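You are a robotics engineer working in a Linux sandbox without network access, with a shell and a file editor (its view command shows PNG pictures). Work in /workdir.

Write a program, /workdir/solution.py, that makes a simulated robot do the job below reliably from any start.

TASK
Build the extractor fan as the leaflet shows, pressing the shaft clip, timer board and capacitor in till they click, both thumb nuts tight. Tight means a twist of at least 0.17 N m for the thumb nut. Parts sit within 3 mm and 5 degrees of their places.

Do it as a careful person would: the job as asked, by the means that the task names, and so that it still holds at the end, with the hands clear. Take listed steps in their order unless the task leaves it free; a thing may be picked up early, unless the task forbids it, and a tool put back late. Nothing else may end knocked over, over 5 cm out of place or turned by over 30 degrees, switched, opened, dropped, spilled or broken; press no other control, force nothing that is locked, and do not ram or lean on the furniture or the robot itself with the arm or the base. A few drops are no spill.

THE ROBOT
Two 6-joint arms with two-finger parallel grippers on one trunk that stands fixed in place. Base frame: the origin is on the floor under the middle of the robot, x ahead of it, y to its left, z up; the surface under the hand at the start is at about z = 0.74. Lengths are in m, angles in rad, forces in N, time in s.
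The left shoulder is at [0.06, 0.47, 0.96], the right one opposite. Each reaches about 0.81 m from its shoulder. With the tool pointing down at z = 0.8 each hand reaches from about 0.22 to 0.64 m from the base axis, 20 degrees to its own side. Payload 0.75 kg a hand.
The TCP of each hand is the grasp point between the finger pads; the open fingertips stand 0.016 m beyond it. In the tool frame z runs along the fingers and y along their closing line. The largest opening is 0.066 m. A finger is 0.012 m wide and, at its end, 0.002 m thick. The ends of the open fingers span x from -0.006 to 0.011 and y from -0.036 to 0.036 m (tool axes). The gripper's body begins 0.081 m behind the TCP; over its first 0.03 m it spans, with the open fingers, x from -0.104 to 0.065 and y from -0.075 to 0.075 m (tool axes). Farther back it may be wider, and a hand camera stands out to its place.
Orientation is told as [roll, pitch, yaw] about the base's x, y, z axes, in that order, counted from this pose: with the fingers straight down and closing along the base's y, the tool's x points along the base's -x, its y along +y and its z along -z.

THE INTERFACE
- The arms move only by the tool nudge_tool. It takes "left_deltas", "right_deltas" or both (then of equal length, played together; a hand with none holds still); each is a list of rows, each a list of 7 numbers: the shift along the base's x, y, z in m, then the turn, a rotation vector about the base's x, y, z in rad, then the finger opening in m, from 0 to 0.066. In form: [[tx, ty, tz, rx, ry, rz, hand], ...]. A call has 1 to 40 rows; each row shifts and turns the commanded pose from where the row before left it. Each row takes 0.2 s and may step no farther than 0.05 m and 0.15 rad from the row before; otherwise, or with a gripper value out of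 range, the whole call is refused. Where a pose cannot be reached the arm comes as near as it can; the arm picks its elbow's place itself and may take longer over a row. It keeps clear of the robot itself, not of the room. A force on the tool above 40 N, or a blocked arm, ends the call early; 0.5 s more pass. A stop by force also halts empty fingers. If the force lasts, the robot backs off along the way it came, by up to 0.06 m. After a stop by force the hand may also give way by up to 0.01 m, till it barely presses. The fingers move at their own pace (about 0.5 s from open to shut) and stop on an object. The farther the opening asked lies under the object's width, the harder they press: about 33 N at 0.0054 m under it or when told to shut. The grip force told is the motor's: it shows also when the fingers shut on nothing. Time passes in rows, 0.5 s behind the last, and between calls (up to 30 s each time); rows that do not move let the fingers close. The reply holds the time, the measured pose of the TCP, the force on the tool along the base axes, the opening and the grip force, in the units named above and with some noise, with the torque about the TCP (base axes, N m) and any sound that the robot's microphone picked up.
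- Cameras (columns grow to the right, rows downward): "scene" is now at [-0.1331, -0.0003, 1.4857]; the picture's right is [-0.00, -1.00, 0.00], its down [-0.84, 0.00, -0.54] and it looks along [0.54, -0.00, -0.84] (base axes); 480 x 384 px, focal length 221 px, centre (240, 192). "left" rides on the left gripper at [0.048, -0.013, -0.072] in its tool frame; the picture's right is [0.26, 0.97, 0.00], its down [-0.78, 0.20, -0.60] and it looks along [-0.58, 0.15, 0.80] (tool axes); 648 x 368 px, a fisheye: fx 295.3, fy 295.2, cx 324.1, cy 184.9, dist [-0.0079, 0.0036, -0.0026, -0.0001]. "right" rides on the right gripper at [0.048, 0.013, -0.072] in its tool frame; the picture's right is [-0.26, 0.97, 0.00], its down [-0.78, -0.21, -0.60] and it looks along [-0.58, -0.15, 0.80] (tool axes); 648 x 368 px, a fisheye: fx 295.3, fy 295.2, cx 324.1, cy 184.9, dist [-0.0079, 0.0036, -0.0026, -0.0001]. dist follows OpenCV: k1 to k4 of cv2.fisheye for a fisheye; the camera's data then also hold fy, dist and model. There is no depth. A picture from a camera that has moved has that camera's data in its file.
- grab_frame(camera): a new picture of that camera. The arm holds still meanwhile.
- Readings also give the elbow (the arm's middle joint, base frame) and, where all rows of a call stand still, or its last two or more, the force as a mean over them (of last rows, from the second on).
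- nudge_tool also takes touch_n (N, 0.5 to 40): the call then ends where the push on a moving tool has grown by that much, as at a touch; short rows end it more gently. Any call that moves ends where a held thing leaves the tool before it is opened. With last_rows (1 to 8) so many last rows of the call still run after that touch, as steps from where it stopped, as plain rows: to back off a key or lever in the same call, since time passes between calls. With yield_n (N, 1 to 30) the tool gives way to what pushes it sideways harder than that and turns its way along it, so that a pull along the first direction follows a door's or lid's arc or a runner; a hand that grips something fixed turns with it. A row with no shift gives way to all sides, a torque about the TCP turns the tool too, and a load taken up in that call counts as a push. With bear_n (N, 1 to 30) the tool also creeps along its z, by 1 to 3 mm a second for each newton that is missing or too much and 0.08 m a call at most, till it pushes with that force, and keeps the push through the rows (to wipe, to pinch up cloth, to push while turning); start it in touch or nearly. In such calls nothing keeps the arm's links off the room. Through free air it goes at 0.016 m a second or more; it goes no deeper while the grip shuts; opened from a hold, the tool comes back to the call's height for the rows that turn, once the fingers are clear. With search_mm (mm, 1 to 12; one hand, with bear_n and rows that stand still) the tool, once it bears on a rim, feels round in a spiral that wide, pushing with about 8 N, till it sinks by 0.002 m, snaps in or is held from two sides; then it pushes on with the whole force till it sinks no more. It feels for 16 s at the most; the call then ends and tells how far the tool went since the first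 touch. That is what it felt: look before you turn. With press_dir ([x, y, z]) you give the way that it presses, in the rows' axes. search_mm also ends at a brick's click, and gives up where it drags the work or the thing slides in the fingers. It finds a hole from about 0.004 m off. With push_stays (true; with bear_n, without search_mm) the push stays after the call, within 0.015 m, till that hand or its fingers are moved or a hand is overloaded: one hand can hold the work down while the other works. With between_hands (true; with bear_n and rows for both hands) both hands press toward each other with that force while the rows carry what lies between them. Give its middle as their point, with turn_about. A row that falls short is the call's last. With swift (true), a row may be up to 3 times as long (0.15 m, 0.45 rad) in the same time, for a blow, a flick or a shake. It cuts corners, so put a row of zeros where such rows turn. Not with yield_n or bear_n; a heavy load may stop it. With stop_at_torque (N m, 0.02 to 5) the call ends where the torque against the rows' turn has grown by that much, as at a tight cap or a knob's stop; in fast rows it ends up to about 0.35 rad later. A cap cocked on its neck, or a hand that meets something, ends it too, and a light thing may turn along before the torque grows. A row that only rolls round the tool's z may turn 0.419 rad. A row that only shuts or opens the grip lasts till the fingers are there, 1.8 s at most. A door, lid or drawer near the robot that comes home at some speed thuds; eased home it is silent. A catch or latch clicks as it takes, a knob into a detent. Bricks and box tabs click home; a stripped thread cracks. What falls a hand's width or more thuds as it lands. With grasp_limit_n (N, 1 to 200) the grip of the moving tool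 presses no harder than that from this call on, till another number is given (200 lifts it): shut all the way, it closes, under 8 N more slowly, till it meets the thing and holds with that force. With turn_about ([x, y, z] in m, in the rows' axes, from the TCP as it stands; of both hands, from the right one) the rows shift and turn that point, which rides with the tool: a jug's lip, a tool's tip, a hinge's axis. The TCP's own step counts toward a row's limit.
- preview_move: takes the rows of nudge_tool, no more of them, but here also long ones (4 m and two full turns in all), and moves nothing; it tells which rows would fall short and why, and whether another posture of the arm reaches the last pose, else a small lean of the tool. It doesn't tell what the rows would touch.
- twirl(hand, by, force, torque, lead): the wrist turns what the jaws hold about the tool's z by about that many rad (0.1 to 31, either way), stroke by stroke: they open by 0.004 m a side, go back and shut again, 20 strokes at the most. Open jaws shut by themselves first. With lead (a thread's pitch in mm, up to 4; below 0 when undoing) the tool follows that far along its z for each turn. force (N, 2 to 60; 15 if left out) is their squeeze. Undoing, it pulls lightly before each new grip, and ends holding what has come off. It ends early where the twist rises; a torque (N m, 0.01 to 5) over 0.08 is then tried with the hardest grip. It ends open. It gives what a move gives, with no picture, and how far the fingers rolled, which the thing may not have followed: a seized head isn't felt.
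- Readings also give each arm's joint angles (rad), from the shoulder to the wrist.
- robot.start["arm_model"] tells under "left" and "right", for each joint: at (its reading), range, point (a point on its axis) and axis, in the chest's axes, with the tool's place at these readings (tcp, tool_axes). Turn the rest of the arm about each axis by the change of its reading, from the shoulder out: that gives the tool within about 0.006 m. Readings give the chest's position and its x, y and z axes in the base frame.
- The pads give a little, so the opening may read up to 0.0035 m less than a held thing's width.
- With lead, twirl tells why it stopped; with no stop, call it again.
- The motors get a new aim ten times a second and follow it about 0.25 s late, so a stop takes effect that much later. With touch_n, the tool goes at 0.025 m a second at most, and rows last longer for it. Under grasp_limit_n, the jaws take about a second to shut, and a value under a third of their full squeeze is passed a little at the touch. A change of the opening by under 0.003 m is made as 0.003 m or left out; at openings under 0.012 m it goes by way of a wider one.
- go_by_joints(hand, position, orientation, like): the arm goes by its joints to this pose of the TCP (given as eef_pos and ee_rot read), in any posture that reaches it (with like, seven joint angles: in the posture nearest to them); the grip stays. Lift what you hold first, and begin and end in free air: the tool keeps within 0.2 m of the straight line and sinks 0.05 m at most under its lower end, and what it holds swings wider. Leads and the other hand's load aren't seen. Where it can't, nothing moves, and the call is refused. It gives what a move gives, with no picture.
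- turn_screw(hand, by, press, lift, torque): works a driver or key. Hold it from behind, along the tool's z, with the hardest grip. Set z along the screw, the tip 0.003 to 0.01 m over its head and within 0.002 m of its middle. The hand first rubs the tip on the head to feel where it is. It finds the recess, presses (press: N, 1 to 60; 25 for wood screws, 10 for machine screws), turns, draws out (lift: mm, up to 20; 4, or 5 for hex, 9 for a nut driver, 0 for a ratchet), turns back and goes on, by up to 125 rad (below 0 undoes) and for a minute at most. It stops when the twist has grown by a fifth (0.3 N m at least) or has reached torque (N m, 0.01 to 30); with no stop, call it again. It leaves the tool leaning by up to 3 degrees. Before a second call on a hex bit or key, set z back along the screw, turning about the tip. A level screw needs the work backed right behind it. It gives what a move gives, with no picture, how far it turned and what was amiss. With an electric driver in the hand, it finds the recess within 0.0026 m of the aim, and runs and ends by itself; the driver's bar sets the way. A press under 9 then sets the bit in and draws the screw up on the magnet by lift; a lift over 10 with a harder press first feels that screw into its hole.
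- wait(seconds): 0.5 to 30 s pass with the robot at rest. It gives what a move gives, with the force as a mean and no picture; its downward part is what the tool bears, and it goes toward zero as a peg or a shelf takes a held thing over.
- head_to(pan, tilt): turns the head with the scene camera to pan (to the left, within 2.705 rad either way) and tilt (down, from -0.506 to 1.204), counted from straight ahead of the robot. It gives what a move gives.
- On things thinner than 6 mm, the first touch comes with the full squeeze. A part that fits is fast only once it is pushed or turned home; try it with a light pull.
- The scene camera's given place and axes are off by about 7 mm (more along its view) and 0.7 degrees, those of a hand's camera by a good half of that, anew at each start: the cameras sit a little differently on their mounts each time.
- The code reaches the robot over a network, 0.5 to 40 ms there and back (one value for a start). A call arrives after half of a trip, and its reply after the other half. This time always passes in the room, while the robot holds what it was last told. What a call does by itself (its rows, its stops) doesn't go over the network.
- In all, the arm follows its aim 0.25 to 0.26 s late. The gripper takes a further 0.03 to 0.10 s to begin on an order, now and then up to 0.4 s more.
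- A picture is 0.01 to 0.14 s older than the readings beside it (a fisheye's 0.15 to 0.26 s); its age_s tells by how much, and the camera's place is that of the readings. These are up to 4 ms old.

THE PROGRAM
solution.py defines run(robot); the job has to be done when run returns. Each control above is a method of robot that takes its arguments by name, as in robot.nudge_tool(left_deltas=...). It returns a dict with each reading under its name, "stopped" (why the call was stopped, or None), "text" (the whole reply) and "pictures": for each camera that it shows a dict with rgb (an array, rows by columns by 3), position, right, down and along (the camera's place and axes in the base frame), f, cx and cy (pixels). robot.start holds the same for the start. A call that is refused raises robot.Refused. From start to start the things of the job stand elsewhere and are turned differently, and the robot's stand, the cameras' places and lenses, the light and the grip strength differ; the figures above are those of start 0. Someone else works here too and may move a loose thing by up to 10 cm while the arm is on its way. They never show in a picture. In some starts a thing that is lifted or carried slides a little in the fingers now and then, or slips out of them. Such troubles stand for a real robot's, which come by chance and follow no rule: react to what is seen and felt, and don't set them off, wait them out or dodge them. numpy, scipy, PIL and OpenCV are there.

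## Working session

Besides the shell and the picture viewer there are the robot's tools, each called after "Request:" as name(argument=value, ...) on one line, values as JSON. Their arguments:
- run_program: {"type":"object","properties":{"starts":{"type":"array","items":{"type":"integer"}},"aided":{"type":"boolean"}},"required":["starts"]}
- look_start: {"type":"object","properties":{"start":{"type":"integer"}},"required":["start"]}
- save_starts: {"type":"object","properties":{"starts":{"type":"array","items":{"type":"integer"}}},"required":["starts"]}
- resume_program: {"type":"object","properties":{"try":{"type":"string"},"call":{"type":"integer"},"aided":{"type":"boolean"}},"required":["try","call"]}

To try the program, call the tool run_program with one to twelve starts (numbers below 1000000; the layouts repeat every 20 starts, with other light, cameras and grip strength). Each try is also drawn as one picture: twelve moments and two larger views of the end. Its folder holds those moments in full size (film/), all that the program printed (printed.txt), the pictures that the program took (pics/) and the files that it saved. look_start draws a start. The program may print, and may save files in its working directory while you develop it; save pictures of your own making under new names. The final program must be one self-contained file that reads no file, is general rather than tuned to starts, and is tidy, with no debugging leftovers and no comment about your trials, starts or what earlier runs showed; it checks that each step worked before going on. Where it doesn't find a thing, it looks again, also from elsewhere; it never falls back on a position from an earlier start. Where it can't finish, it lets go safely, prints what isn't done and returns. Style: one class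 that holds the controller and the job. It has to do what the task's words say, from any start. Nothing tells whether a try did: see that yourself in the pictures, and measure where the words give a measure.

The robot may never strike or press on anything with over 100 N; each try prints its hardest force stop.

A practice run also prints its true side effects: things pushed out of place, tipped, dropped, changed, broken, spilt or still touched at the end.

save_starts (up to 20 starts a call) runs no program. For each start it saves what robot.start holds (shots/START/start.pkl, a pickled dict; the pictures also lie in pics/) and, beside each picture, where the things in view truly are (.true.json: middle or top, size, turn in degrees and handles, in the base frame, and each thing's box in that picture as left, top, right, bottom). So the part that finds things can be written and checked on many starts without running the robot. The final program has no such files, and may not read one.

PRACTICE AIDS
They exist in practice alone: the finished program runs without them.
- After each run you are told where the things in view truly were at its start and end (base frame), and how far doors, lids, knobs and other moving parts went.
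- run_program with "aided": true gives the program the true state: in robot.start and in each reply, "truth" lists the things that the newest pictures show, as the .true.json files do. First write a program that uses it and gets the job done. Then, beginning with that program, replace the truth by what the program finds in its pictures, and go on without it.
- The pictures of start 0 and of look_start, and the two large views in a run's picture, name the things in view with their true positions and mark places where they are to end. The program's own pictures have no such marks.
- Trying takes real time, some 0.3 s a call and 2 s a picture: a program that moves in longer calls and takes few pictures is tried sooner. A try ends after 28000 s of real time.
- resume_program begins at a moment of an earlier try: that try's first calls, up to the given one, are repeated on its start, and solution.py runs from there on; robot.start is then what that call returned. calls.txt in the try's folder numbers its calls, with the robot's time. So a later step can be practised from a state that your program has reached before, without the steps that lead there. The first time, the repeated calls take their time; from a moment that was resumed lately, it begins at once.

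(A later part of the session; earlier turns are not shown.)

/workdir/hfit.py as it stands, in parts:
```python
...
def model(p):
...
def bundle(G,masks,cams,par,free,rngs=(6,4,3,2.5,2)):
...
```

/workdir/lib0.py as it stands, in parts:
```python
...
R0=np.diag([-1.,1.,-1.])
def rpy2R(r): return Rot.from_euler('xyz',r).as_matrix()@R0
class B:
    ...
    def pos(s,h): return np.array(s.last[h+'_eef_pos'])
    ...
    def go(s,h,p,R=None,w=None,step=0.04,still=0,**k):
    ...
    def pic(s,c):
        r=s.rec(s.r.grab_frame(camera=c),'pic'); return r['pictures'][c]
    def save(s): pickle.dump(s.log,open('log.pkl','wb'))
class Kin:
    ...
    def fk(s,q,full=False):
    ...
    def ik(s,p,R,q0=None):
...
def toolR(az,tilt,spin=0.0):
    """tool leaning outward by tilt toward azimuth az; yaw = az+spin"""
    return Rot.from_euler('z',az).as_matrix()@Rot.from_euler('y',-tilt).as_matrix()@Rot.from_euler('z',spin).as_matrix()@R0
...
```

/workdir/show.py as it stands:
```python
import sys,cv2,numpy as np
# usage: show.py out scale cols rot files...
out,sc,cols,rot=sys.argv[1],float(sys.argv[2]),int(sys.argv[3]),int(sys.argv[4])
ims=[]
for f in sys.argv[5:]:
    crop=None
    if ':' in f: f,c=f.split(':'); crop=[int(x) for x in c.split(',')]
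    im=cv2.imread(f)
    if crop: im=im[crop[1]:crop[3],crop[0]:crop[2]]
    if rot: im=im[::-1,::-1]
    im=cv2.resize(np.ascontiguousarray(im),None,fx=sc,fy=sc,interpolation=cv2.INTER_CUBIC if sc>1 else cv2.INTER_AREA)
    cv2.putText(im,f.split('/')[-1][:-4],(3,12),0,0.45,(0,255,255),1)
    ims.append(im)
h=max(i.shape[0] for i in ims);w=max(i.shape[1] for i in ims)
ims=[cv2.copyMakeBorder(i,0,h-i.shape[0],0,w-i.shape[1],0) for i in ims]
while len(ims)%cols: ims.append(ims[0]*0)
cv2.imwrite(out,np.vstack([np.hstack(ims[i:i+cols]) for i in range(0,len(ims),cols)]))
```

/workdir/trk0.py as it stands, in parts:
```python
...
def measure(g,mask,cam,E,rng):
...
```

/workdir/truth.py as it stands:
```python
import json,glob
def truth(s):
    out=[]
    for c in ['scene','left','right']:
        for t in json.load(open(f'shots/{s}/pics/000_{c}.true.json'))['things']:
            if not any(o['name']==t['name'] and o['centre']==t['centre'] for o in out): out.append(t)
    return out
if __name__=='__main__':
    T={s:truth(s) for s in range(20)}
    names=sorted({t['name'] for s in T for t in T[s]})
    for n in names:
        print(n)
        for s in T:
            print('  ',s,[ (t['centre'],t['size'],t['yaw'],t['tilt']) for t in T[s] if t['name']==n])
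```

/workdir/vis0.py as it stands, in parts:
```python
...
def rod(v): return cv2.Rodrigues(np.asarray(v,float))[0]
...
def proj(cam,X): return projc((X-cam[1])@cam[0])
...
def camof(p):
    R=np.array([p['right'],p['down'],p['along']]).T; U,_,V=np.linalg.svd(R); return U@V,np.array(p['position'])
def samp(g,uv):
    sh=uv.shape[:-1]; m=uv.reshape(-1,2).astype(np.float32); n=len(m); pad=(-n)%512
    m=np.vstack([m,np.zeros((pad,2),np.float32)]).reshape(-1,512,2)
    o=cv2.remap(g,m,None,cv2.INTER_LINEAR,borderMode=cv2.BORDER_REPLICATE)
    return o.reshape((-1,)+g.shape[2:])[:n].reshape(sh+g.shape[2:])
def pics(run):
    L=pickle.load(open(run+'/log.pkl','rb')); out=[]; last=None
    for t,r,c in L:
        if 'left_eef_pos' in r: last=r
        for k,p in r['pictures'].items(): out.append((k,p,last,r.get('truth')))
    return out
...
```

```bash
cd /workdir; ls -la --time-style=full-iso runs/*/log.pkl
```

```text
-rw-r--r-- 1 agent agent  9960087 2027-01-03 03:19:34.140602018 +0000 runs/003_start18/log.pkl
-rw-r--r-- 1 agent agent 37833065 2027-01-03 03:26:06.908618584 +0000 runs/004_start19/log.pkl
-rw-r--r-- 1 agent agent 54451025 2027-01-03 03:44:50.672665982 +0000 runs/005_start12/log.pkl
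-rw-r--r-- 1 agent agent 54430724 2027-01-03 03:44:51.644666023 +0000 runs/005_start16/log.pkl
-rw-r--r-- 1 agent agent 54421414 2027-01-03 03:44:50.464665974 +0000 runs/005_start17/log.pkl
```

```bash
cd /workdir; df -h . | tail -1; cat > t4.py <<'E'
from lib0 import *
np.set_printoptions(precision=1,suppress=True,linewidth=200)
s=16
d=pickle.load(open(f'shots/{s}/start.pkl','rb')); K=Kin(d,'left')
L=[x for x in pickle.load(open(f'runs/005_start{s}/log.pkl','rb')) if x[0]!='pic']
for i,(t,r,c) in enumerate(L):
    if not (6<i<34 or 58<i<82): continue
    q0=np.array(r['left_joint angles'])[[0,1,3,4,5,6]]
    q,_=K.ik(np.array(r['left_eef_pos']),rpy2R(r['left_ee_rot']),q0); qc,_=K.ik(*c['left'],q0)
    J=K.fk(q)[2]; F=np.r_[r.get('left_mean force',r['left_ft_force']),r['left_torque']]
    print(i,t,(c['left'][0]-L[1][2]['left'][0])*1000,(r['left_eef_pos']-L[1][2]['left'][0])*1000,'qc-q',(qc-q)*1000,'tau',J.T@F)
E
python3 t4.py
```

```text
/dev/vda        252G  1.7G   80G   3% /
7 go [0. 0. 0.] [0.3 2.6 1.9] qc-q [  9.2   9.   -7.9 -12.2   0.5   9.8] tau [-0.  -0.2 -0.1 -0.   0.  -0. ]
8 wait [0. 0. 0.] [0.3 2.6 1.9] qc-q [  9.2   9.   -7.9 -12.2   0.5   9.8] tau [-0.  -0.2 -0.1 -0.   0.  -0. ]
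9 wait [0. 0. 0.] [0.3 2.6 1.9] qc-q [  9.2   9.   -7.9 -12.2   0.5   9.8] tau [-0.1 -0.1 -0.  -0.   0.1 -0. ]
10 wait [0. 0. 0.] [0.3 2.6 1.9] qc-q [  9.2   9.   -7.9 -12.2   0.5   9.8] tau [-0.  -0.2 -0.1 -0.   0.  -0. ]
11 go [3. 0. 0.] [-0.1  2.7  0.4] qc-q [  4.   10.6 -16.4 -13.    2.4   5. ] tau [0.1 0.3 0.8 0.1 0.5 0. ]
12 go [6. 0. 0.] [ 1.   1.7 -0.2] qc-q [ -0.9  10.  -17.7 -12.2   2.1   0.6] tau [0.  0.2 0.9 0.  0.5 0. ]
13 go [9. 0. 0.] [3.7 2.  0. ] qc-q [ -0.9  11.6 -19.6 -12.2   2.5   0.5] tau [0.  0.2 0.9 0.  0.5 0. ]
14 go [12.  0.  0.] [ 6.9  1.1 -0.4] qc-q [ -1.6  10.  -18.3 -12.9   4.9   0.2] tau [0.1 0.2 0.9 0.1 0.5 0.1]
15 go [15.  0.  0.] [9.9 2.4 0. ] qc-q [  0.4  13.5 -22.8 -12.9   5.8   2.1] tau [0.  0.2 0.8 0.1 0.5 0. ]
16 go [18.  0.  0.] [11.7  1.1 -0.6] qc-q [ -3.4  12.2 -23.  -12.9   7.2  -1.7] tau [0.2 0.2 0.8 0.1 0.5 0. ]
17 go [21.  0.  0.] [16.3  0.8  0.1] qc-q [ -1.3   9.4 -15.6 -12.8   2.6   0.3] tau [0.2 0.2 0.9 0.1 0.6 0. ]
18 go [18.  0.  0.] [16.6  0.4  0.1] qc-q [  3.3   2.3  -3.6 -12.7  -1.3   4.8] tau [ 0.  -0.1 -0.2  0.  -0.1  0. ]
19 go [15.  0.  0.] [14.8  2.  -3.1] qc-q [  7.5  -4.4  -4.1 -12.3   0.8   8.9] tau [ 0.1 -0.3 -0.7  0.  -0.4 -0. ]
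20 go [12.  0.  0.] [13.   3.8 -5.2] qc-q [ 12.1 -10.3  -2.1 -12.2  -2.4  10.5] tau [-0.1 -0.1 -0.7 -0.  -0.4 -0. ]
21 go [9. 0. 0.] [ 9.   3.5 -6.7] qc-q [ 10.2 -12.4  -4.3 -12.6  -0.    8.9] tau [-0.3  0.1 -0.8 -0.1 -0.6 -0. ]
22 go [6. 0. 0.] [ 6.1  3.4 -6.5] qc-q [ 10.3 -13.   -2.5 -12.8  -2.1  11.1] tau [-0.2 -0.  -0.9 -0.1 -0.6 -0. ]
23 go [3. 0. 0.] [ 3.2  3.5 -7.3] qc-q [ 10.7 -14.3  -3.5 -13.    0.2  11.6] tau [-0.3 -0.1 -1.1 -0.1 -0.7  0. ]
24 go [0. 0. 0.] [ 0.5  3.3 -7. ] qc-q [ 10.9 -14.2  -2.6 -12.9   0.3  11.9] tau [ 0.   0.1 -0.7  0.  -0.5 -0. ]
25 go [-3.  0.  0.] [-2.4  3.2 -7.5] qc-q [ 11.  -15.4  -2.6 -13.1   1.6  10.1] tau [-0.2  0.  -0.8 -0.1 -0.6 -0. ]
26 go [-6.  0.  0.] [-5.3  3.  -7.4] qc-q [ 10.9 -15.8  -1.6 -13.2   1.   10.1] tau [-0.1 -0.  -0.9 -0.1 -0.6 -0. ]
27 go [-9.  0.  0.] [-7.8  3.2 -7.3] qc-q [ 12.2 -16.2  -0.8 -13.3   0.6  11.4] tau [-0.1  0.  -0.7 -0.  -0.5 -0. ]
28 go [-12.   0.   0.] [-11.5   2.7  -7.3] qc-q [  9.4 -16.1  -1.  -11.2   0.5   9.7] tau [-0.1  0.1 -0.7 -0.  -0.5 -0. ]
29 go [-15.   0.   0.] [-14.6   3.8  -7. ] qc-q [ 10.9 -13.   -5.1 -11.3   1.6  11.3] tau [-0.   0.1 -0.8 -0.  -0.6 -0. ]
30 go [-18.   0.   0.] [-18.4   3.3  -6.8] qc-q [  8.8 -12.3  -5.7 -11.5   1.5   9.3] tau [-0.1  0.1 -0.7 -0.  -0.6 -0. ]
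31 go [-21.   0.   0.] [-20.9   2.9  -5.7] qc-q [  9.  -11.2  -3.4 -11.2   0.1   7.4] tau [-0.  -0.1 -0.9 -0.  -0.6 -0. ]
32 go [-12.   0.   0.] [-17.8   3.1  -3.2] qc-q [ -0.4   5.5 -21.4 -12.9   3.7   1.7] tau [0.1 0.2 0.5 0.1 0.2 0. ]
33 go [-6.  0.  0.] [-10.9   2.2   1.2] qc-q [ -0.3  14.1 -18.9 -12.1   1.5   1.3] tau [0.1 0.1 0.7 0.1 0.4 0. ]
59 go [0. 0. 3.] [-3.7  0.9 -5.3] qc-q [ -0.5 -14.   -7.9 -11.1   4.1   1.5] tau [-0.   0.3 -0.5  0.1 -0.5  0.1]
60 go [0. 0. 6.] [-4.2  1.3 -3.1] qc-q [ -0.8 -13.2 -12.2 -11.    7.7   1.2] tau [ 0.   0.2 -0.4  0.1 -0.4  0.1]
61 go [0. 0. 9.] [-4.8  2.   0.1] qc-q [ -0.6 -11.1 -14.9 -11.3   6.3   1.4] tau [ 0.1  0.1 -0.5  0.1 -0.4  0. ]
62 go [ 0.  0. 12.] [-5.8  3.3  1.7] qc-q [  0.1 -12.3 -18.3 -12.5   3.9   1.6] tau [ 0.1  0.4  0.   0.  -0.2 -0. ]
63 go [ 0.  0. 15.] [-5.6  3.4  5. ] qc-q [  0.8 -12.9 -16.  -12.7   0.4   2.2] tau [-0.   0.7  0.4  0.1  0.   0. ]
64 go [ 0.  0. 18.] [-5.9  3.5  7.2] qc-q [  0.3 -11.8 -20.7 -12.4   5.9   1.5] tau [ 0.2  0.4  0.   0.1 -0.1  0. ]
65 go [ 0.  0. 21.] [-5.1  2.6 10.3] qc-q [  0.3 -15.  -15.  -12.3   3.4   1.4] tau [ 0.2  0.4  0.1  0.1 -0.1 -0. ]
66 go [ 0.  0. 18.] [-4.5  1.9 10.2] qc-q [ -0.1 -10.8 -11.1 -11.5   0.3   1.7] tau [ 0.1  0.4  0.1  0.1 -0.1  0.1]
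67 go [ 0.  0. 15.] [-3.6  1.1 10.1] qc-q [  0.7  -6.6  -7.3 -12.7  -1.5   3. ] tau [ 0.   0.1 -0.4 -0.  -0.3 -0. ]
68 go [ 0.  0. 12.] [-2.6 -0.3  9.8] qc-q [  0.1  -1.9  -5.  -12.1   1.5   1.3] tau [ 0.1 -0.2 -0.6  0.1 -0.3  0. ]
69 go [0. 0. 9.] [-2.3 -0.3  8.6] qc-q [  0.3   2.4  -5.5 -11.5   1.6   1.3] tau [ 0.1 -0.2 -0.5  0.  -0.2  0. ]
70 go [0. 0. 6.] [-2.4 -0.3  7. ] qc-q [ -0.1   6.4  -6.9 -11.    2.    0.8] tau [-0.1 -0.1 -0.3 -0.  -0.1  0. ]
71 go [0. 0. 3.] [-2.4 -0.3  5.9] qc-q [ -0.2  10.4  -6.5 -10.7  -0.4   0.6] tau [-0.  -0.4 -0.4  0.  -0.1  0. ]
72 go [0. 0. 0.] [-1.9 -0.8  4.8] qc-q [  0.4  14.3  -5.9 -12.1   0.4   2. ] tau [ 0.1 -0.4 -0.2  0.1  0.   0. ]
73 go [ 0.  0. -3.] [-1.4 -1.4  1.1] qc-q [  0.4  11.   -3.1 -12.2   0.8   1.1] tau [ 0.2 -0.4 -0.2  0.1  0.   0. ]
74 go [ 0.  0. -6.] [-1.7 -1.1 -1.2] qc-q [  0.3  13.4  -4.4 -12.2  -0.2   3.1] tau [ 0.1 -0.4 -0.3  0.1 -0.   0.1]
75 go [ 0.  0. -9.] [-1.7 -0.7 -5.3] qc-q [  0.2  11.3  -5.1 -10.4   0.3   1.2] tau [ 0.  -0.5 -0.3 -0.   0.  -0. ]
76 go [  0.   0. -12.] [-1.4 -1.4 -7.5] qc-q [  0.4  11.8  -3.  -12.3  -0.1   3.4] tau [ 0.1 -0.5 -0.4  0.  -0.1 -0. ]
77 go [  0.   0. -15.] [ -1.7  -0.8 -10.2] qc-q [  0.8  14.3  -6.  -12.4   0.5   3.9] tau [ 0.1 -0.4 -0.3  0.1 -0.1 -0. ]
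78 go [  0.   0. -18.] [ -1.7  -0.8 -13.7] qc-q [ -0.1  13.4  -6.4 -10.2   1.5   2. ] tau [-0.  -0.6 -0.3 -0.   0.   0. ]
79 go [  0.   0. -21.] [ -2.   -0.8 -17.3] qc-q [ -0.6  13.   -8.1 -10.2   3.6   1.6] tau [ 0.2 -0.4 -0.2  0.1  0.  -0. ]
80 go [  0.   0. -12.] [ -4.4   2.4 -17.5] qc-q [  1.1  -2.7 -16.6 -12.7   6.8   3.3] tau [0.1 0.1 0.2 0.1 0.  0. ]
81 go [ 0.  0. -6.] [ -6.3   4.2 -16.7] qc-q [ -0.3 -11.8 -21.2 -10.6   6.    0.9] tau [ 0.2  0.6  0.3  0.  -0.   0. ]
```

```bash
cd /workdir
ls runs/005_start16/pics | grep left.png | head -9 | tr '\n' ' '; P=$(ls runs/005_start16/pics/*left.png); python3 show.py pics/a.png 1.2 2 0 $(echo "$P" | sed -n '2p;4p;5p;7p')
```

```text
000_left.png 003_left.png 006_left.png 008_left.png 010_left.png 012_left.png 015_left.png 017_left.png 026_left.png 
```

View /workdir/pics/a.png

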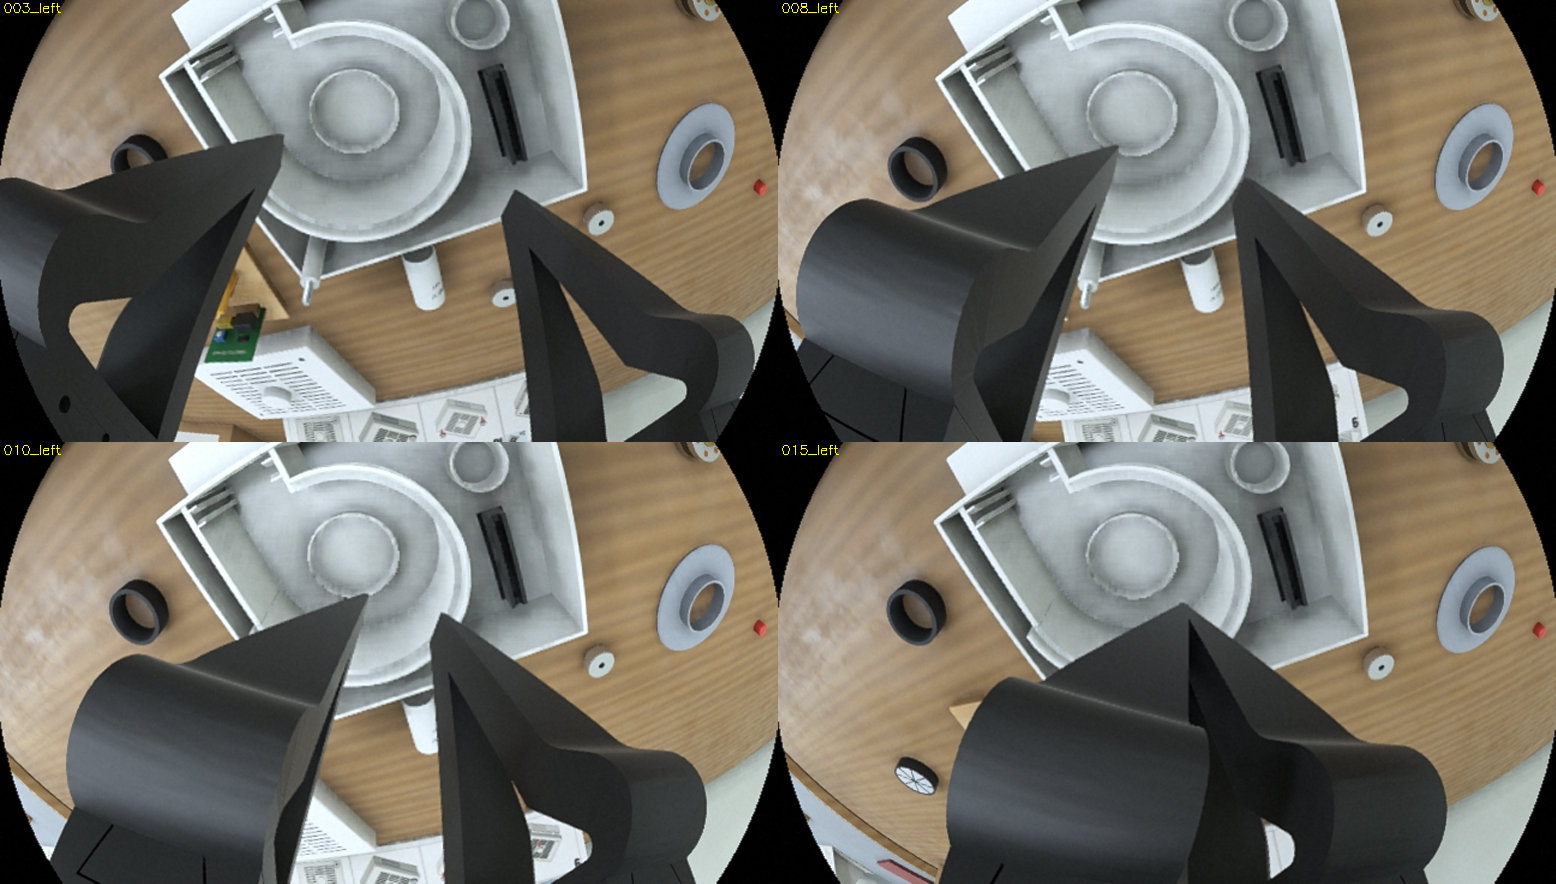

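```bash
cd /workdir; cat > t5.py <<'E'
import sys,io,contextlib
from hfit import *
from truth import truth
from scipy.optimize import minimize
_,par=pickle.load(open('cams2.pkl','rb'))
EE=model(par); X=np.vstack([EE['rim'][::2],EE['lip'][::2],EE['cup'][::3]])[:,:3]
def fmask(im):
    d=(cv2.GaussianBlur(im,(0,0),1.5).max(2)<85).astype(np.uint8); d=cv2.morphologyEx(d,cv2.MORPH_OPEN,np.ones((3,3)))
    n,l=cv2.connectedComponents(d); k=np.unique(l[-10]); m=np.isin(l,k[k>0]).astype(np.uint8)
    return cv2.dilate(m,np.ones((9,9))).astype(np.float32)
rng=np.random.default_rng(0)
for s in map(int,sys.argv[1:]):
    T=[t for t in truth(s) if t['name']=='fan housing'][0]; RH=rod([0,0,np.radians(T['yaw'])]); tH=np.r_[T['centre'][:2],0.74]-RH[:,1]*0.0115
    out=[]
    for k,p,l,t in pics(f'runs/005_start{s}'):
        R,c=camof(p); R=RH.T@R; c=RH.T@(c-tH)*1000; tcp=RH.T@(np.array(l[k+'_eef_pos'])-tH)*1000
        g=p['rgb'].min(2).astype(np.float32); th=cv2.morphologyEx(g,cv2.MORPH_TOPHAT,cv2.getStructuringElement(2,(11,11)))
        def cam(x): Q=rod(x[:3]*0.05); return Q@R,tcp+Q@(c-tcp)+x[3:]*5
        def f(x,im):
            uv=proj(cam(x),X); ok=(uv[:,0]>0)&(uv[:,0]<647)&(uv[:,1]>0)&(uv[:,1]<367)
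            return -(samp(im,uv)*ok).mean()+0.05*x@x
        b3=cv2.GaussianBlur(th,(0,0),3);b1=cv2.GaussianBlur(th,(0,0),1.2)
        c0=rng.normal(size=(2000,6)); sc=[f(x,b3) for x in c0]
        res=[minimize(f,minimize(f,c0[i],args=(b3,),method='Powell').x,args=(b1,),method='Powell') for i in np.argsort(sc)[:4]]
        r=min(res,key=lambda r:r.fun)
        G=p['rgb'].mean(2).astype(np.float32); m=fmask(p['rgb'])
        with contextlib.redirect_stdout(io.StringIO()): cm=bundle([G],[m],[cam(r.x)],par,[])[0]
        E=np.vstack([EE['rim'],EE['lip']]); u,n,w=measure(G,m,cm,E,3); res=np.abs(((u-proj(cm,E[:,:3]))*n).sum(1))
        out.append(dict(h=k,read=l,pic={a:b for a,b in p.items() if a!='rgb'},cam=cm,RH=RH,tH=tH,q=((res<0.5)&(w>0)).sum()/max(1,(w>0).sum()),n=(w>0).sum()))
    pickle.dump(out,open(f'cal{s}.pkl','wb')); print(s,np.round([o['q'] for o in out],1))
E
(python3 t5.py 16 & python3 t5.py 12; wait; python3 t5.py 17) 2>&1 | cut -c1-400
cat > t6.py <<'E'
from lib0 import *
from vis0 import *
np.set_printoptions(precision=2,suppress=True,linewidth=200)
for s in (16,12):
  C=pickle.load(open(f'cal{s}.pkl','rb'))
  for i,o in enumerate(C):
    if o['q']<0.7 or (s==12 and i<33) or (i>33 and i%3): continue
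    h=o['h'];R,c=camof(o['pic']); Rt=o['RH']@o['cam'][0]; ct=o['RH']@o['cam'][1]/1000+o['tH']; Q=Rt@R.T; tcp=np.array(o['read'][h+'_eef_pos'])
    if i<33 and (s==16 and i%2): continue
    print(s,i,h,tcp*1000,'rot',np.degrees(Rot.from_matrix(Q).as_rotvec()),'tcp',(ct+Q@(tcp-c)-tcp)*1000)
E
python3 t6.py
```

```text
numpy/_core/fromnumeric.py:3860: RuntimeWarning: Mean of empty slice.
  return _methods._mean(a, axis=axis, dtype=dtype,
numpy/_core/_methods.py:144: RuntimeWarning: invalid value encountered in scalar divide
  ret = ret.dtype.type(ret / rcount)
numpy/_core/fromnumeric.py:3860: RuntimeWarning: Mean of empty slice.
  return _methods._mean(a, axis=axis, dtype=dtype,
numpy/_core/_methods.py:144: RuntimeWarning: invalid value encountered in scalar divide
  ret = ret.dtype.type(ret / rcount)
16 [1.  1.  0.9 1.  1.  1.  1.  0.9 1.  1.  1.  1.  0.9 1.  0.9 0.9 0.9 0.9 0.9 0.9 0.9 1.  0.9 0.9 0.9 0.9 0.9 0.9 0.9 1.  0.9 0.9 1.  1.  0.9 1.  1.  1.  1.  1.  1.  1.  0.9 1.  0.9 1.  1.  1.  0.9
 0.9 1.  1.  1.  1.  1.  1.  1.  1.  1.  1.  1.  1.  1.  0.9 0.9 1.  0.9 1.  0.9 0.8 1.  1.  1.  0.9 1. ]
12 [0.9 0.9 0.9 0.9 0.9 0.9 0.9 1.  1.  1.  1.  1.  0.9 0.9 0.9 0.9 0.9 1.  1.  0.9 0.9 0.9 0.9 0.9 0.9 0.9 0.9 0.9 0.9 0.9 0.9 0.9 1.  0.9 1.  1.  1.  0.9 1.  1.  1.  0.9 0.9 1.  0.9 1.  0.9 1.  0.9
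 1.  0.9 1.  0.9 0.9 1.  1.  1.  1.  1.  0.9 1.  0.9 1.  1.  1.  1.  1.  1.  1.  1.  1.  1.  0.9 1.  1. ]
numpy/_core/fromnumeric.py:3860: RuntimeWarning: Mean of empty slice.
  return _methods._mean(a, axis=axis, dtype=dtype,
numpy/_core/_methods.py:144: RuntimeWarning: invalid value encountered in scalar divide
  ret = ret.dtype.type(ret / rcount)
17 [0.9 0.9 0.9 0.9 0.9 0.9 0.9 1.  1.  1.  1.  0.9 0.9 0.9 0.9 0.9 0.9 0.9 0.9 0.9 1.  0.9 0.9 0.9 0.9 0.9 0.9 0.9 0.9 0.9 0.9 0.9 1.  0.9 0.9 1.  1.  1.  1.  1.  1.  1.  1.  1.  1.  1.  1.  0.9 0.9
 1.  0.9 0.9 1.  0.9 1.  0.9 1.  0.9 0.9 1.  1.  1.  1.  1.  0.9 1.  1.  1.  1.  0.9 0.9 1.  0.9 1.  1. ]
16 0 left [355.4 135.9 875.2] rot [ 1.7  -1.63  0.11] tcp [ 0.12 -0.82 -6.28]
16 2 left [355.4 136.2 873.9] rot [ 1.7  -1.64  0.11] tcp [-0.11 -0.84 -6.  ]
16 4 left [354.9 136.1 872.6] rot [ 1.68 -1.7   0.1 ] tcp [ 0.02 -0.79 -6.25]
16 6 left [354.3 136.6 871.9] rot [ 1.7  -1.62  0.11] tcp [ 0.14 -0.79 -6.18]
16 8 left [365.7 135.1 869.4] rot [ 1.75 -1.64  0.13] tcp [ 0.11 -0.87 -6.04]
16 10 left [363.  137.5 863.3] rot [ 1.78 -1.62  0.09] tcp [ 0.03 -1.03 -6.36]
16 12 left [346.2 137.2 862.7] rot [ 1.73 -1.7   0.1 ] tcp [-0.07 -0.83 -6.21]
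16 14 left [348.9 136.  870.8] rot [ 1.72 -1.66  0.1 ] tcp [-0.14 -0.7  -5.95]
16 16 left [350.6 152.7 864.6] rot [ 1.69 -1.58  0.01] tcp [ 0.44 -0.56 -6.34]
16 18 left [352.8 148.  870.3] rot [ 1.7  -1.61  0.07] tcp [ 0.33 -0.95 -6.11]
16 20 left [352.2 129.4 870.1] rot [ 1.69 -1.67  0.12] tcp [ 0.07 -0.93 -6.18]
16 22 left [350.8 134.5 863.5] rot [ 1.73 -1.67  0.09] tcp [ 0.1  -0.93 -6.15]
16 24 left [348.1 137.5 877.2] rot [ 1.78 -1.75  0.15] tcp [ 0.21 -0.69 -6.05]
16 26 left [351.7 133.7 878.6] rot [ 1.74 -1.66  0.16] tcp [ 0.14 -0.95 -6.13]
16 28 left [352.3 133.3 864.7] rot [ 1.67 -1.63  0.09] tcp [-0.28 -0.96 -6.33]
16 30 left [347.4 138.4 859.4] rot [ 1.73 -1.69  0.11] tcp [-0.07 -1.04 -6.16]
16 32 left [285.6 190.8 873.2] rot [ 0.58 -0.92 -0.56] tcp [-0.77 -5.05 -5.91]
16 33 left [297.5 132.8 895.6] rot [ 0.86 -2.54  0.17] tcp [ 5.07 -2.99 -3.63]
16 36 left [291.1  86.3 945.8] rot [ 0.72 -2.76  0.68] tcp [ 4.39 -3.57 -3.21]
16 39 left [284.3 103.8 932.3] rot [-0.12 -2.69  0.17] tcp [ 5.12 -5.44 -1.59]
16 42 left [414.2 232.3 908.6] rot [ 2.97  0.18 -0.11] tcp [-5.31  1.99 -9.92]
16 45 left [391.4 169.8 919. ] rot [ 2.38 -1.05  0.41] tcp [-1.66  1.72 -7.57]
16 48 left [361.9 188.5 896. ] rot [ 2.87 -0.09 -0.35] tcp [-4.59  2.44 -9.78]
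16 51 left [349.  137.9 927. ] rot [ 1.4  -2.17  0.51] tcp [ 3.35 -2.25 -4.79]
16 54 left [357.4 178.4 901.1] rot [ 2.14 -1.27  0.22] tcp [-0.48  2.63 -6.82]
16 57 left [370.1 201.7 929.7] rot [ 1.99 -0.74  0.15] tcp [-1.19 -0.36 -7.01]
16 60 left [355.8 125.3 880.3] rot [ 1.67 -1.89  0.28] tcp [ 3.9  -2.13 -5.52]
16 63 right [332.2 100.  867.6] rot [-2.14  0.49 -3.24] tcp [-1.02 -5.69 -1.76]
16 66 right [318.8  52.8 874.5] rot [-1.62  0.22 -3.18] tcp [-1.26 -2.58 -1.06]
16 69 right [199.7  85.2 870.3] rot [ 0.95 -0.7  -2.91] tcp [1.95 1.9  0.16]
16 72 right [276.  -13.7 930.2] rot [-0.66  1.46 -2.38] tcp [-2.46 -3.23 -3.69]
12 33 left [317.   73.5 893.4] rot [-1.2  -0.97  3.02] tcp [-6.06 -6.89  2.84]
12 36 left [309.7  29.6 946.7] rot [-1.24 -1.03  3.06] tcp [-6.32 -6.21  3.2 ]
12 39 left [303.5  44.9 929. ] rot [-2.05 -0.74  2.69] tcp [-7.81 -5.81  2.34]
12 42 left [434.6 173.9 907.2] rot [ 0.08 -0.06  3.71] tcp [1.76 3.8  1.48]
12 45 left [412.2 110.1 919.6] rot [-1.16 -0.85  3.62] tcp [-0.45  1.73  3.2 ]
12 48 left [381.9 129.5 894.3] rot [-0.17 -0.09  3.7 ] tcp [1.34 2.37 1.24]
12 51 left [366.7  79.7 924.1] rot [-1.1  -1.04  3.2 ] tcp [-5.56 -3.8   3.92]
12 54 left [374.7 119.9 898.7] rot [-1.28 -0.94  3.46] tcp [0.18 0.68 3.22]
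12 57 left [390.7 143.4 926.8] rot [-1.19 -0.81  3.49] tcp [-2.92  1.82  3.95]
12 60 left [375.7  65.6 878.7] rot [-0.62 -0.74  3.23] tcp [-3.81 -5.27  3.73]
12 63 right [359.8  12.9 946.3] rot [-0.21  1.42  0.25] tcp [ 6.61 -6.73 -2.2 ]
12 66 right [245.1  14.9 910.1] rot [-0.67 -0.01 -1.62] tcp [ 13.85 -10.14  -1.47]
12 69 right [375.9  26.9 937. ] rot [0.18 1.77 0.49] tcp [ 6.05 -4.36 -1.88]
12 72 right [219.5  27.2 871.3] rot [-1.11 -0.09 -1.51] tcp [ 12.36 -12.13  -1.64]
```

```bash
cd /workdir; cat > t7.py <<'E'
from lib0 import *
from vis0 import *
np.set_printoptions(precision=1,suppress=True,linewidth=200)
def feats(K,q):
    p,R,J,P=K.fk(q,True)
    m=[(P[1]*.5+P[2]*.5,1.3),(P[2]*.5+P[4]*.5,1.1),(P[4],0.4),(P[5]*.6+p*.4,0.9)]
    first=[1,2,3,5]
    tau=np.array([sum(J[3:,i]@np.cross(c-P[i],[0,0,-9.81*w]) for (c,w),f in zip(m,first) if f>=i) for i in range(6)])
    return tau
for s in (16,12,17):
  d=pickle.load(open(f'shots/{s}/start.pkl','rb'))
  C=pickle.load(open(f'cal{s}.pkl','rb'))
  for h in('left','right'):
    K=Kin(d,h); D=[]
    for o in C[30:]:
        if o['h']!=h: continue
        r=o['read']; p=np.array(r[h+'_eef_pos']);R=rpy2R(r[h+'_ee_rot'])
        q,_=K.ik(p,R,np.array(r[h+'_joint angles'])[[0,1,3,4,5,6]]); Rc,c=camof(o['pic'])
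        D.append((q,R.T@Rc,R.T@(c-p),o,feats(K,q)))
    Rm=Rot.from_matrix([x[1] for x in D]).mean().as_matrix(); tm=np.mean([x[2] for x in D],0)
    if s==16: print(h,'mount',tm*1000,np.std([x[2] for x in D],0)*1000,np.round(Rm,4).tolist())
    for mode in ('off','off+grav','off+scale','all'):
        def res(x):
            out=[]
            for q,_,_,o,tau in D:
                dq=x[:6]+(x[15:21]*tau if mode in('off+grav','all') else 0)+(x[21:27]*(q-D[0][0]) if mode in('off+scale','all') else 0)
                p,R,_=K.fk(q+dq); Rc=R@rod(x[6:9])@Rm; c=p+R@(tm+x[9:12])
                RH=rod([0,0,x[14]])@o['RH']; Rt=RH@o['cam'][0]; ct=RH@o['cam'][1]/1000+o['tH']+[x[12],x[13],0]
                Q=Rt@Rc.T; out.append(np.r_[(ct+Q@(p-c)-p)*1000,Rot.from_matrix(Q).as_rotvec()*150])
            return np.r_[np.ravel(out),x[:6]/0.05*.2,x[6:9]/0.007*.2,x[9:12]/0.003*.2,x[12:14]/0.0004*.2,x[14]/0.005*.2,x[15:]/0.03*.2]
        r=least_squares(res,np.zeros(27)); e=r.fun[:6*len(D)].reshape(-1,6); x=r.x*1000
        print(s,h[0],mode,'rms %.2f %.2f'%(np.sqrt((e[:,:3]**2).mean()),np.sqrt((e[:,3:]**2).mean())/150*57.3),'dq',x[:6],'cam',x[6:9],x[9:12],x[15:21] if 'grav' in mode or mode=='all' else '',x[21:] if 'scale' in mode or mode=='all' else '')
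E
python3 t7.py
```

```text
left mount [ 47.8 -12.7 -73.1] [0.2 0.1 0.1] [[0.2569, -0.7762, -0.5757], [0.9664, 0.2065, 0.1528], [0.0003, -0.5957, 0.8032]]
16 l off rms 0.25 0.08 dq [ 15.4   3.4  -1.5 -47.1   3.4  42.2] cam [-0.1 -1.3 -0.3] [ 0.9 -2.5  5.1]  
16 l off+grav rms 0.22 0.08 dq [ 15.5   7.1   0.8 -47.2   4.9  42.4] cam [-0.  -1.4 -0.2] [ 0.8 -2.5  5.3] [ 0.  -0.2 -1.1  0.7  3.5 -0.1] 
16 l off+scale rms 0.22 0.08 dq [ 15.6   5.1  -5.7 -47.3   5.9  42.1] cam [-0.  -1.2 -0.2] [ 0.8 -2.4  5.6]  [ 0.9  1.   3.2 -0.7 -0.   0.1]
16 l all rms 0.22 0.08 dq [ 15.5  11.2  -8.6 -47.3   6.   42.2] cam [-0.  -1.3 -0.2] [ 0.8 -2.4  5.6] [ 0.  -0.6  0.6 -1.9  2.8 -0.1] [ 0.9  6.4  3.5 -2.7  1.4  0. ]
right mount [ 49.1  13.3 -73. ] [0.2 0.2 0.1] [[-0.2558, -0.7764, -0.5759], [0.9667, -0.2063, -0.1512], [-0.0014, -0.5955, 0.8034]]
16 r off rms 0.29 0.09 dq [ -1.6   2.5   3.9 -18.3  19.3  58.2] cam [1.8 1.6 0.1] [ 1.4  4.2 -2.7]  
16 r off+grav rms 0.25 0.10 dq [ -1.7   4.8  12.  -18.2  18.7  58.4] cam [2.  2.3 0.1] [ 1.3  4.2 -2.9] [ 0.  -0.  -1.9 -1.8  3.8  0.1] 
16 r off+scale rms 0.27 0.10 dq [ -2.    6.6  -0.7 -20.   19.4  58.2] cam [1.7 3.3 0.1] [ 1.3  4.2 -3.2]  [-1.9  3.4  5.3  2.1  2.4 -0.8]
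16 r all rms 0.27 0.09 dq [ -2.    3.3  -6.6 -14.7  17.7  56.8] cam [2.2 2.4 0.1] [ 1.3  4.2 -3. ] [ 0.   0.3  1.  -5.4  5.2  0.1] [-2.   3.   6.9 -4.6  5.  -1.8]
12 l off rms 0.26 0.09 dq [  5.9  -0.6   1.6  -1.  -23.1  48.7] cam [-6.6 -6.8 -1.2] [ 3.8 -0.2 -3.7]  
12 l off+grav rms 0.25 0.08 dq [  6.   -2.5   7.4  -1.1 -21.9  48.3] cam [-6.4 -7.1 -1.2] [ 3.8 -0.2 -3.4] [-0.   0.2 -1.3  2.4  3.5  0.2] 
12 l off+scale rms 0.24 0.08 dq [  6.1  -4.9   3.9  -1.2 -20.2  48. ] cam [-6.3 -7.1 -1.2] [ 3.7 -0.1 -2. ]  [ 6.9  5.   1.9 -3.1 -2.4  0.4]
12 l all rms 0.24 0.08 dq [  6.1  -6.7   9.4  -1.1 -20.1  48. ] cam [-6.3 -7.2 -1.2] [ 3.7 -0.1 -1.9] [-0.   0.1 -1.1  0.4  4.7  0.2] [ 6.8  4.2  1.5 -3.1 -0.   0.4]
12 r off rms 0.20 0.06 dq [-16.1   2.1  -1.6  26.9  25.3 -11.1] cam [ 0.3 -9.6  0.5] [-1.8 -3.1  1.1]  
12 r off+grav rms 0.19 0.06 dq [-16.2   4.2  -4.4  27.4  25.4 -10.5] cam [ 0.9 -8.7  0.5] [-1.7 -3.   0.9] [-0.  -0.1  0.3 -2.8 -1.7  0. ] 
12 r off+scale rms 0.19 0.06 dq [-16.    5.5  -6.   27.5  25.7 -10.6] cam [ 0.7 -8.6  0.5] [-1.7 -3.   0.3]  [-2.8  0.1  1.1  2.9  1.4  0.3]
12 r all rms 0.18 0.06 dq [-16.    1.5 -13.3  27.4  26.4 -10.4] cam [ 0.8 -8.   0.5] [-1.6 -3.   0.4] [ 0.   0.3  0.9 -3.9 -1.6  0. ] [-2.8 -0.9  2.4  0.3  1.2 -0. ]
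17 l off rms 0.30 0.09 dq [ 21.6   5.7  -7.5 -43.9 -12.4  17.2] cam [ 0.8  1.1 -0.9] [-1.5  2.5  0.3]  
17 l off+grav rms 0.30 0.08 dq [ 21.7   3.5 -14.6 -43.8 -11.9  17.1] cam [ 0.9  0.4 -0.9] [-1.5  2.5  0.7] [0.  0.1 1.5 3.8 3.8 0.1] 
17 l off+scale rms 0.29 0.09 dq [ 21.9   1.5  -4.3 -43.9 -10.8  16.7] cam [ 1.   0.4 -0.9] [-1.6  2.6  1.8]  [ 4.8  2.1 -0.1 -4.1 -2.5  0.2]
17 l all rms 0.27 0.08 dq [ 21.9  12.4 -29.  -43.9  -9.6  16.9] cam [ 0.9  0.3 -0.9] [-1.6  2.6  2.1] [ 0.  -0.8  4.3 -1.2  3.3  0.1] [ 5.1 10.1  3.6 -6.4  0.9 -0. ]
17 r off rms 0.30 0.09 dq [-12.5   1.7  -7.1  34.8   8.2   0.9] cam [0.4 0.7 0.2] [-1.6 -1.1 -2.1]  
17 r off+grav rms 0.31 0.09 dq [-12.6  -4.3  -7.1  34.8   7.1  -0.4] cam [ 0.1 -1.4  0.2] [-1.7 -1.2 -2. ] [ 0.   0.3  0.8  5.   4.3 -0. ] 
17 r off+scale rms 0.29 0.08 dq [-13.2  -5.5   1.7  35.4   7.4  -0.6] cam [ 0.2 -0.1  0.2] [-1.8 -1.2 -1. ]  [ 7.   5.3  0.8 -0.2 -0.6  3.2]
17 r all rms 0.27 0.08 dq [-13.5  11.9 -23.8  35.6   8.5  -0.2] cam [ 0.5 -0.7  0.1] [-2.1 -1.  -0.6] [ 0.  -1.7  4.8  1.2 -0.6  0. ] [ 9.1 20.8  5.4 -0.9  0.7  2.9]
```

```bash
cd /workdir
cp lib0.py solution.py; cat >> solution.py <<'E'
def run(robot):
    b=B(robot); K={h:Kin(robot.start,h) for h in('left','right')}
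    for h in K: b.cmd[h][1]=R0.copy()
    import builtins; f=open('out.txt','w'); op=builtins.print
    globals()['print']=lambda *a:op(*a,file=f,flush=True)
    h='left';k=K[h]
    b.go('right',[0.33,-0.4,1.0],R0)
    p=np.array([0.4,0.2,0.9]); b.go(h,p,R0)
    q0,_=k.ik(p,R0); log=[]
    def goq(q,still=0):
        p,R,_=k.fk(q); r=b.go(h,p,R,still=still)
        log.append((q.copy(),np.array(r[h+'_joint angles'])[[0,1,3,4,5,6]],k.ik(b.pos(h),b.R(h),q)[0]))
    for st in (0.002,0.006):
        for i in list(range(1,26))+list(range(24,-1,-1)): goq(q0+np.ones(6)*st*i)
    pickle.dump(log,open('j.pkl','wb'))
    # look at the right gripper with the left camera
    b.go(h,[0.3,0.2,0.95],R0)
    for yaw in (0,np.pi/2,np.pi,np.pi/4):
        b.go('right',[0.3,-0.02,0.95],toolR(yaw,0),w=0.03)
        b.go(h,[0.31,0.10,0.93],toolR(-np.pi/2,0.75),still=2); b.pic('left')
        b.go(h,[0.31,0.16,0.93],toolR(-np.pi/2,0.9),still=2); b.pic('left')
        b.go(h,[0.3,0.22,0.95])
    b.save()
E
```

```text
(no output)
```

Request:
run_program(starts=[16])

```text
start 16: the program ran to its end; ended at 109 s after 127 calls; force stops 0; side effects: none; picture: runs/006_start16/film.png
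truly, at the start (base frame, m): fan housing middle [0.354, 0.134, 0.782], turned 88.0 degrees; draught flap middle [0.433, -0.056, 0.781], turned -101.0 degrees; rubber motor mount middle [0.323, -0.045, 0.748], turned 155.0 degrees; fan motor middle [0.358, 0.362, 0.763], turned -85.0 degrees; blue impeller middle [0.345, 0.48, 0.75], turned 0.0 degrees; grey inlet ring middle [0.503, 0.365, 0.747], turned -22.0 degrees; round lint filter middle [0.468, -0.245, 0.747], turned 0.0 degrees; grille cover middle [0.609, -0.123, 0.76], turned 88.0 degrees; timer board middle [0.474, -0.064, 0.779], turned 169.0 degrees; capacitor middle [0.503, 0.101, 0.752], turned 170.0 degrees; thumb nut middle [0.514, 0.248, 0.747], turned 5.0 degrees; thumb nut middle [0.561, 0.155, 0.747], turned 56.0 degrees; small slotted holder middle [0.456, -0.061, 0.756], turned -101.0 degrees
truly, at the end (base frame, m): fan housing middle [0.354, 0.134, 0.782], turned 88.0 degrees; draught flap middle [0.433, -0.056, 0.781], turned -101.0 degrees; rubber motor mount middle [0.323, -0.045, 0.748], turned 155.0 degrees; fan motor middle [0.358, 0.362, 0.763], turned -85.0 degrees; blue impeller middle [0.345, 0.48, 0.75], turned 0.0 degrees; grey inlet ring middle [0.503, 0.365, 0.747], turned -22.0 degrees; round lint filter middle [0.468, -0.245, 0.747], turned 0.0 degrees; grille cover middle [0.609, -0.123, 0.76], turned 88.0 degrees; timer board middle [0.474, -0.064, 0.779], turned 169.0 degrees; capacitor middle [0.503, 0.101, 0.752], turned 170.0 degrees; thumb nut middle [0.561, 0.155, 0.747], turned 56.0 degrees; small slotted holder middle [0.456, -0.061, 0.756], turned -101.0 degrees
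```

```bash
cd /workdir; D=$(ls -d runs/*start16 | tail -1); python3 -c "
import pickle,numpy as np
np.set_printoptions(precision=0,suppress=True,linewidth=250)
L=np.array(pickle.load(open('$D/j.pkl','rb')))*1000
for j in range(6):
    for a in (0,50): print(j+1,' '.join('%d'%x for x in np.round(L[a:a+50,0,j]-L[a:a+50,1,j])))
print(np.std(L[:,1]-L[:,2],0)*10)
"; python3 show.py pics/a.png 0.8 3 1 $(ls $D/pics/*left.png | sed -n '2,7p')
```

```text
1 1 3 5 5 6 4 4 5 5 5 4 6 4 4 6 5 5 7 6 4 6 5 7 3 5 3 1 -1 -3 -5 -7 -7 -7 -6 -6 -3 -5 -5 -7 -5 -7 -6 -4 -6 -7 -7 -7 -9 -4 -6
1 0 6 7 6 8 5 3 5 8 5 6 5 4 5 5 4 3 4 7 6 6 5 4 3 6 0 -4 -7 -8 -3 -6 -5 -5 -6 -5 -6 -5 -4 -7 -7 -5 -5 -4 -3 -8 -7 -4 -8 -5 -6
2 0 -2 0 -1 1 1 3 3 2 2 2 4 1 2 4 4 1 3 1 3 5 2 4 1 1 -1 -3 -5 -7 -9 -11 -13 -15 -17 -19 -19 -20 -22 -22 -24 -21 -23 -25 -21 -23 -18 -20 -22 -23 -21
2 -15 -9 -3 1 4 3 7 4 5 4 5 2 4 3 8 5 7 10 11 8 7 10 9 9 10 4 -2 -8 -14 -15 -14 -16 -15 -16 -22 -19 -20 -17 -20 -22 -20 -22 -21 -24 -21 -27 -22 -21 -24 -23
3 14 16 10 12 10 9 9 7 9 10 8 8 9 9 11 11 11 12 10 7 5 6 8 10 10 8 6 4 4 2 0 -1 -3 -1 0 -2 0 1 1 1 -1 2 2 0 7 5 3 1 0 0
3 6 10 11 14 11 13 5 4 10 13 10 15 14 13 6 9 8 7 6 7 9 6 9 4 5 -2 -8 -4 -7 -9 -6 -4 -4 -5 1 -3 0 -3 0 1 -3 1 -2 3 0 3 1 -2 1 0
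4 0 2 1 1 3 2 2 0 2 1 3 1 3 2 2 4 -1 1 3 3 2 4 2 3 1 3 1 -1 -2 -4 -2 -4 -3 -3 -1 -3 -2 -2 -2 -3 -1 -1 -3 -2 -4 -1 -3 2 -3 -2
4 -3 3 2 1 0 1 4 3 2 4 0 0 3 4 4 5 3 3 2 1 2 1 4 1 2 -3 -3 -1 0 -2 1 -2 1 -2 -3 -2 -1 -1 -2 1 0 -3 -3 -4 -1 0 -3 -2 -4 -3
5 -20 -25 -18 -23 -19 -21 -19 -15 -20 -18 -21 -19 -24 -24 -20 -20 -26 -21 -22 -17 -13 -18 -18 -21 -19 -25 -27 -20 -27 -26 -17 -23 -23 -25 -25 -22 -21 -23 -23 -23 -20 -25 -26 -21 -30 -19 -27 -25 -24 -19
5 -18 -17 -22 -24 -20 -23 -18 -19 -24 -23 -17 -20 -21 -20 -18 -17 -18 -19 -15 -17 -18 -14 -20 -16 -15 -21 -17 -24 -22 -21 -22 -22 -18 -19 -25 -24 -24 -22 -19 -25 -22 -25 -25 -26 -18 -24 -27 -24 -27 -24
6 5 7 6 4 5 1 2 2 0 2 1 1 0 0 2 0 1 3 1 0 2 -2 0 -3 -1 -3 -3 -2 -2 -4 -6 -6 -8 -7 -9 -4 -2 -2 -3 1 -1 -2 2 0 -2 -4 -5 -7 2 0
6 6 0 4 5 7 6 5 2 7 6 3 4 4 5 1 3 2 7 2 3 5 6 3 2 7 -1 -4 -6 -10 -4 -8 -4 -8 -5 -6 -7 -9 -5 -8 -12 -7 -6 0 1 -5 -4 -3 -9 -5 0
[ 7.  8. 10.  8. 11. 10.]
```

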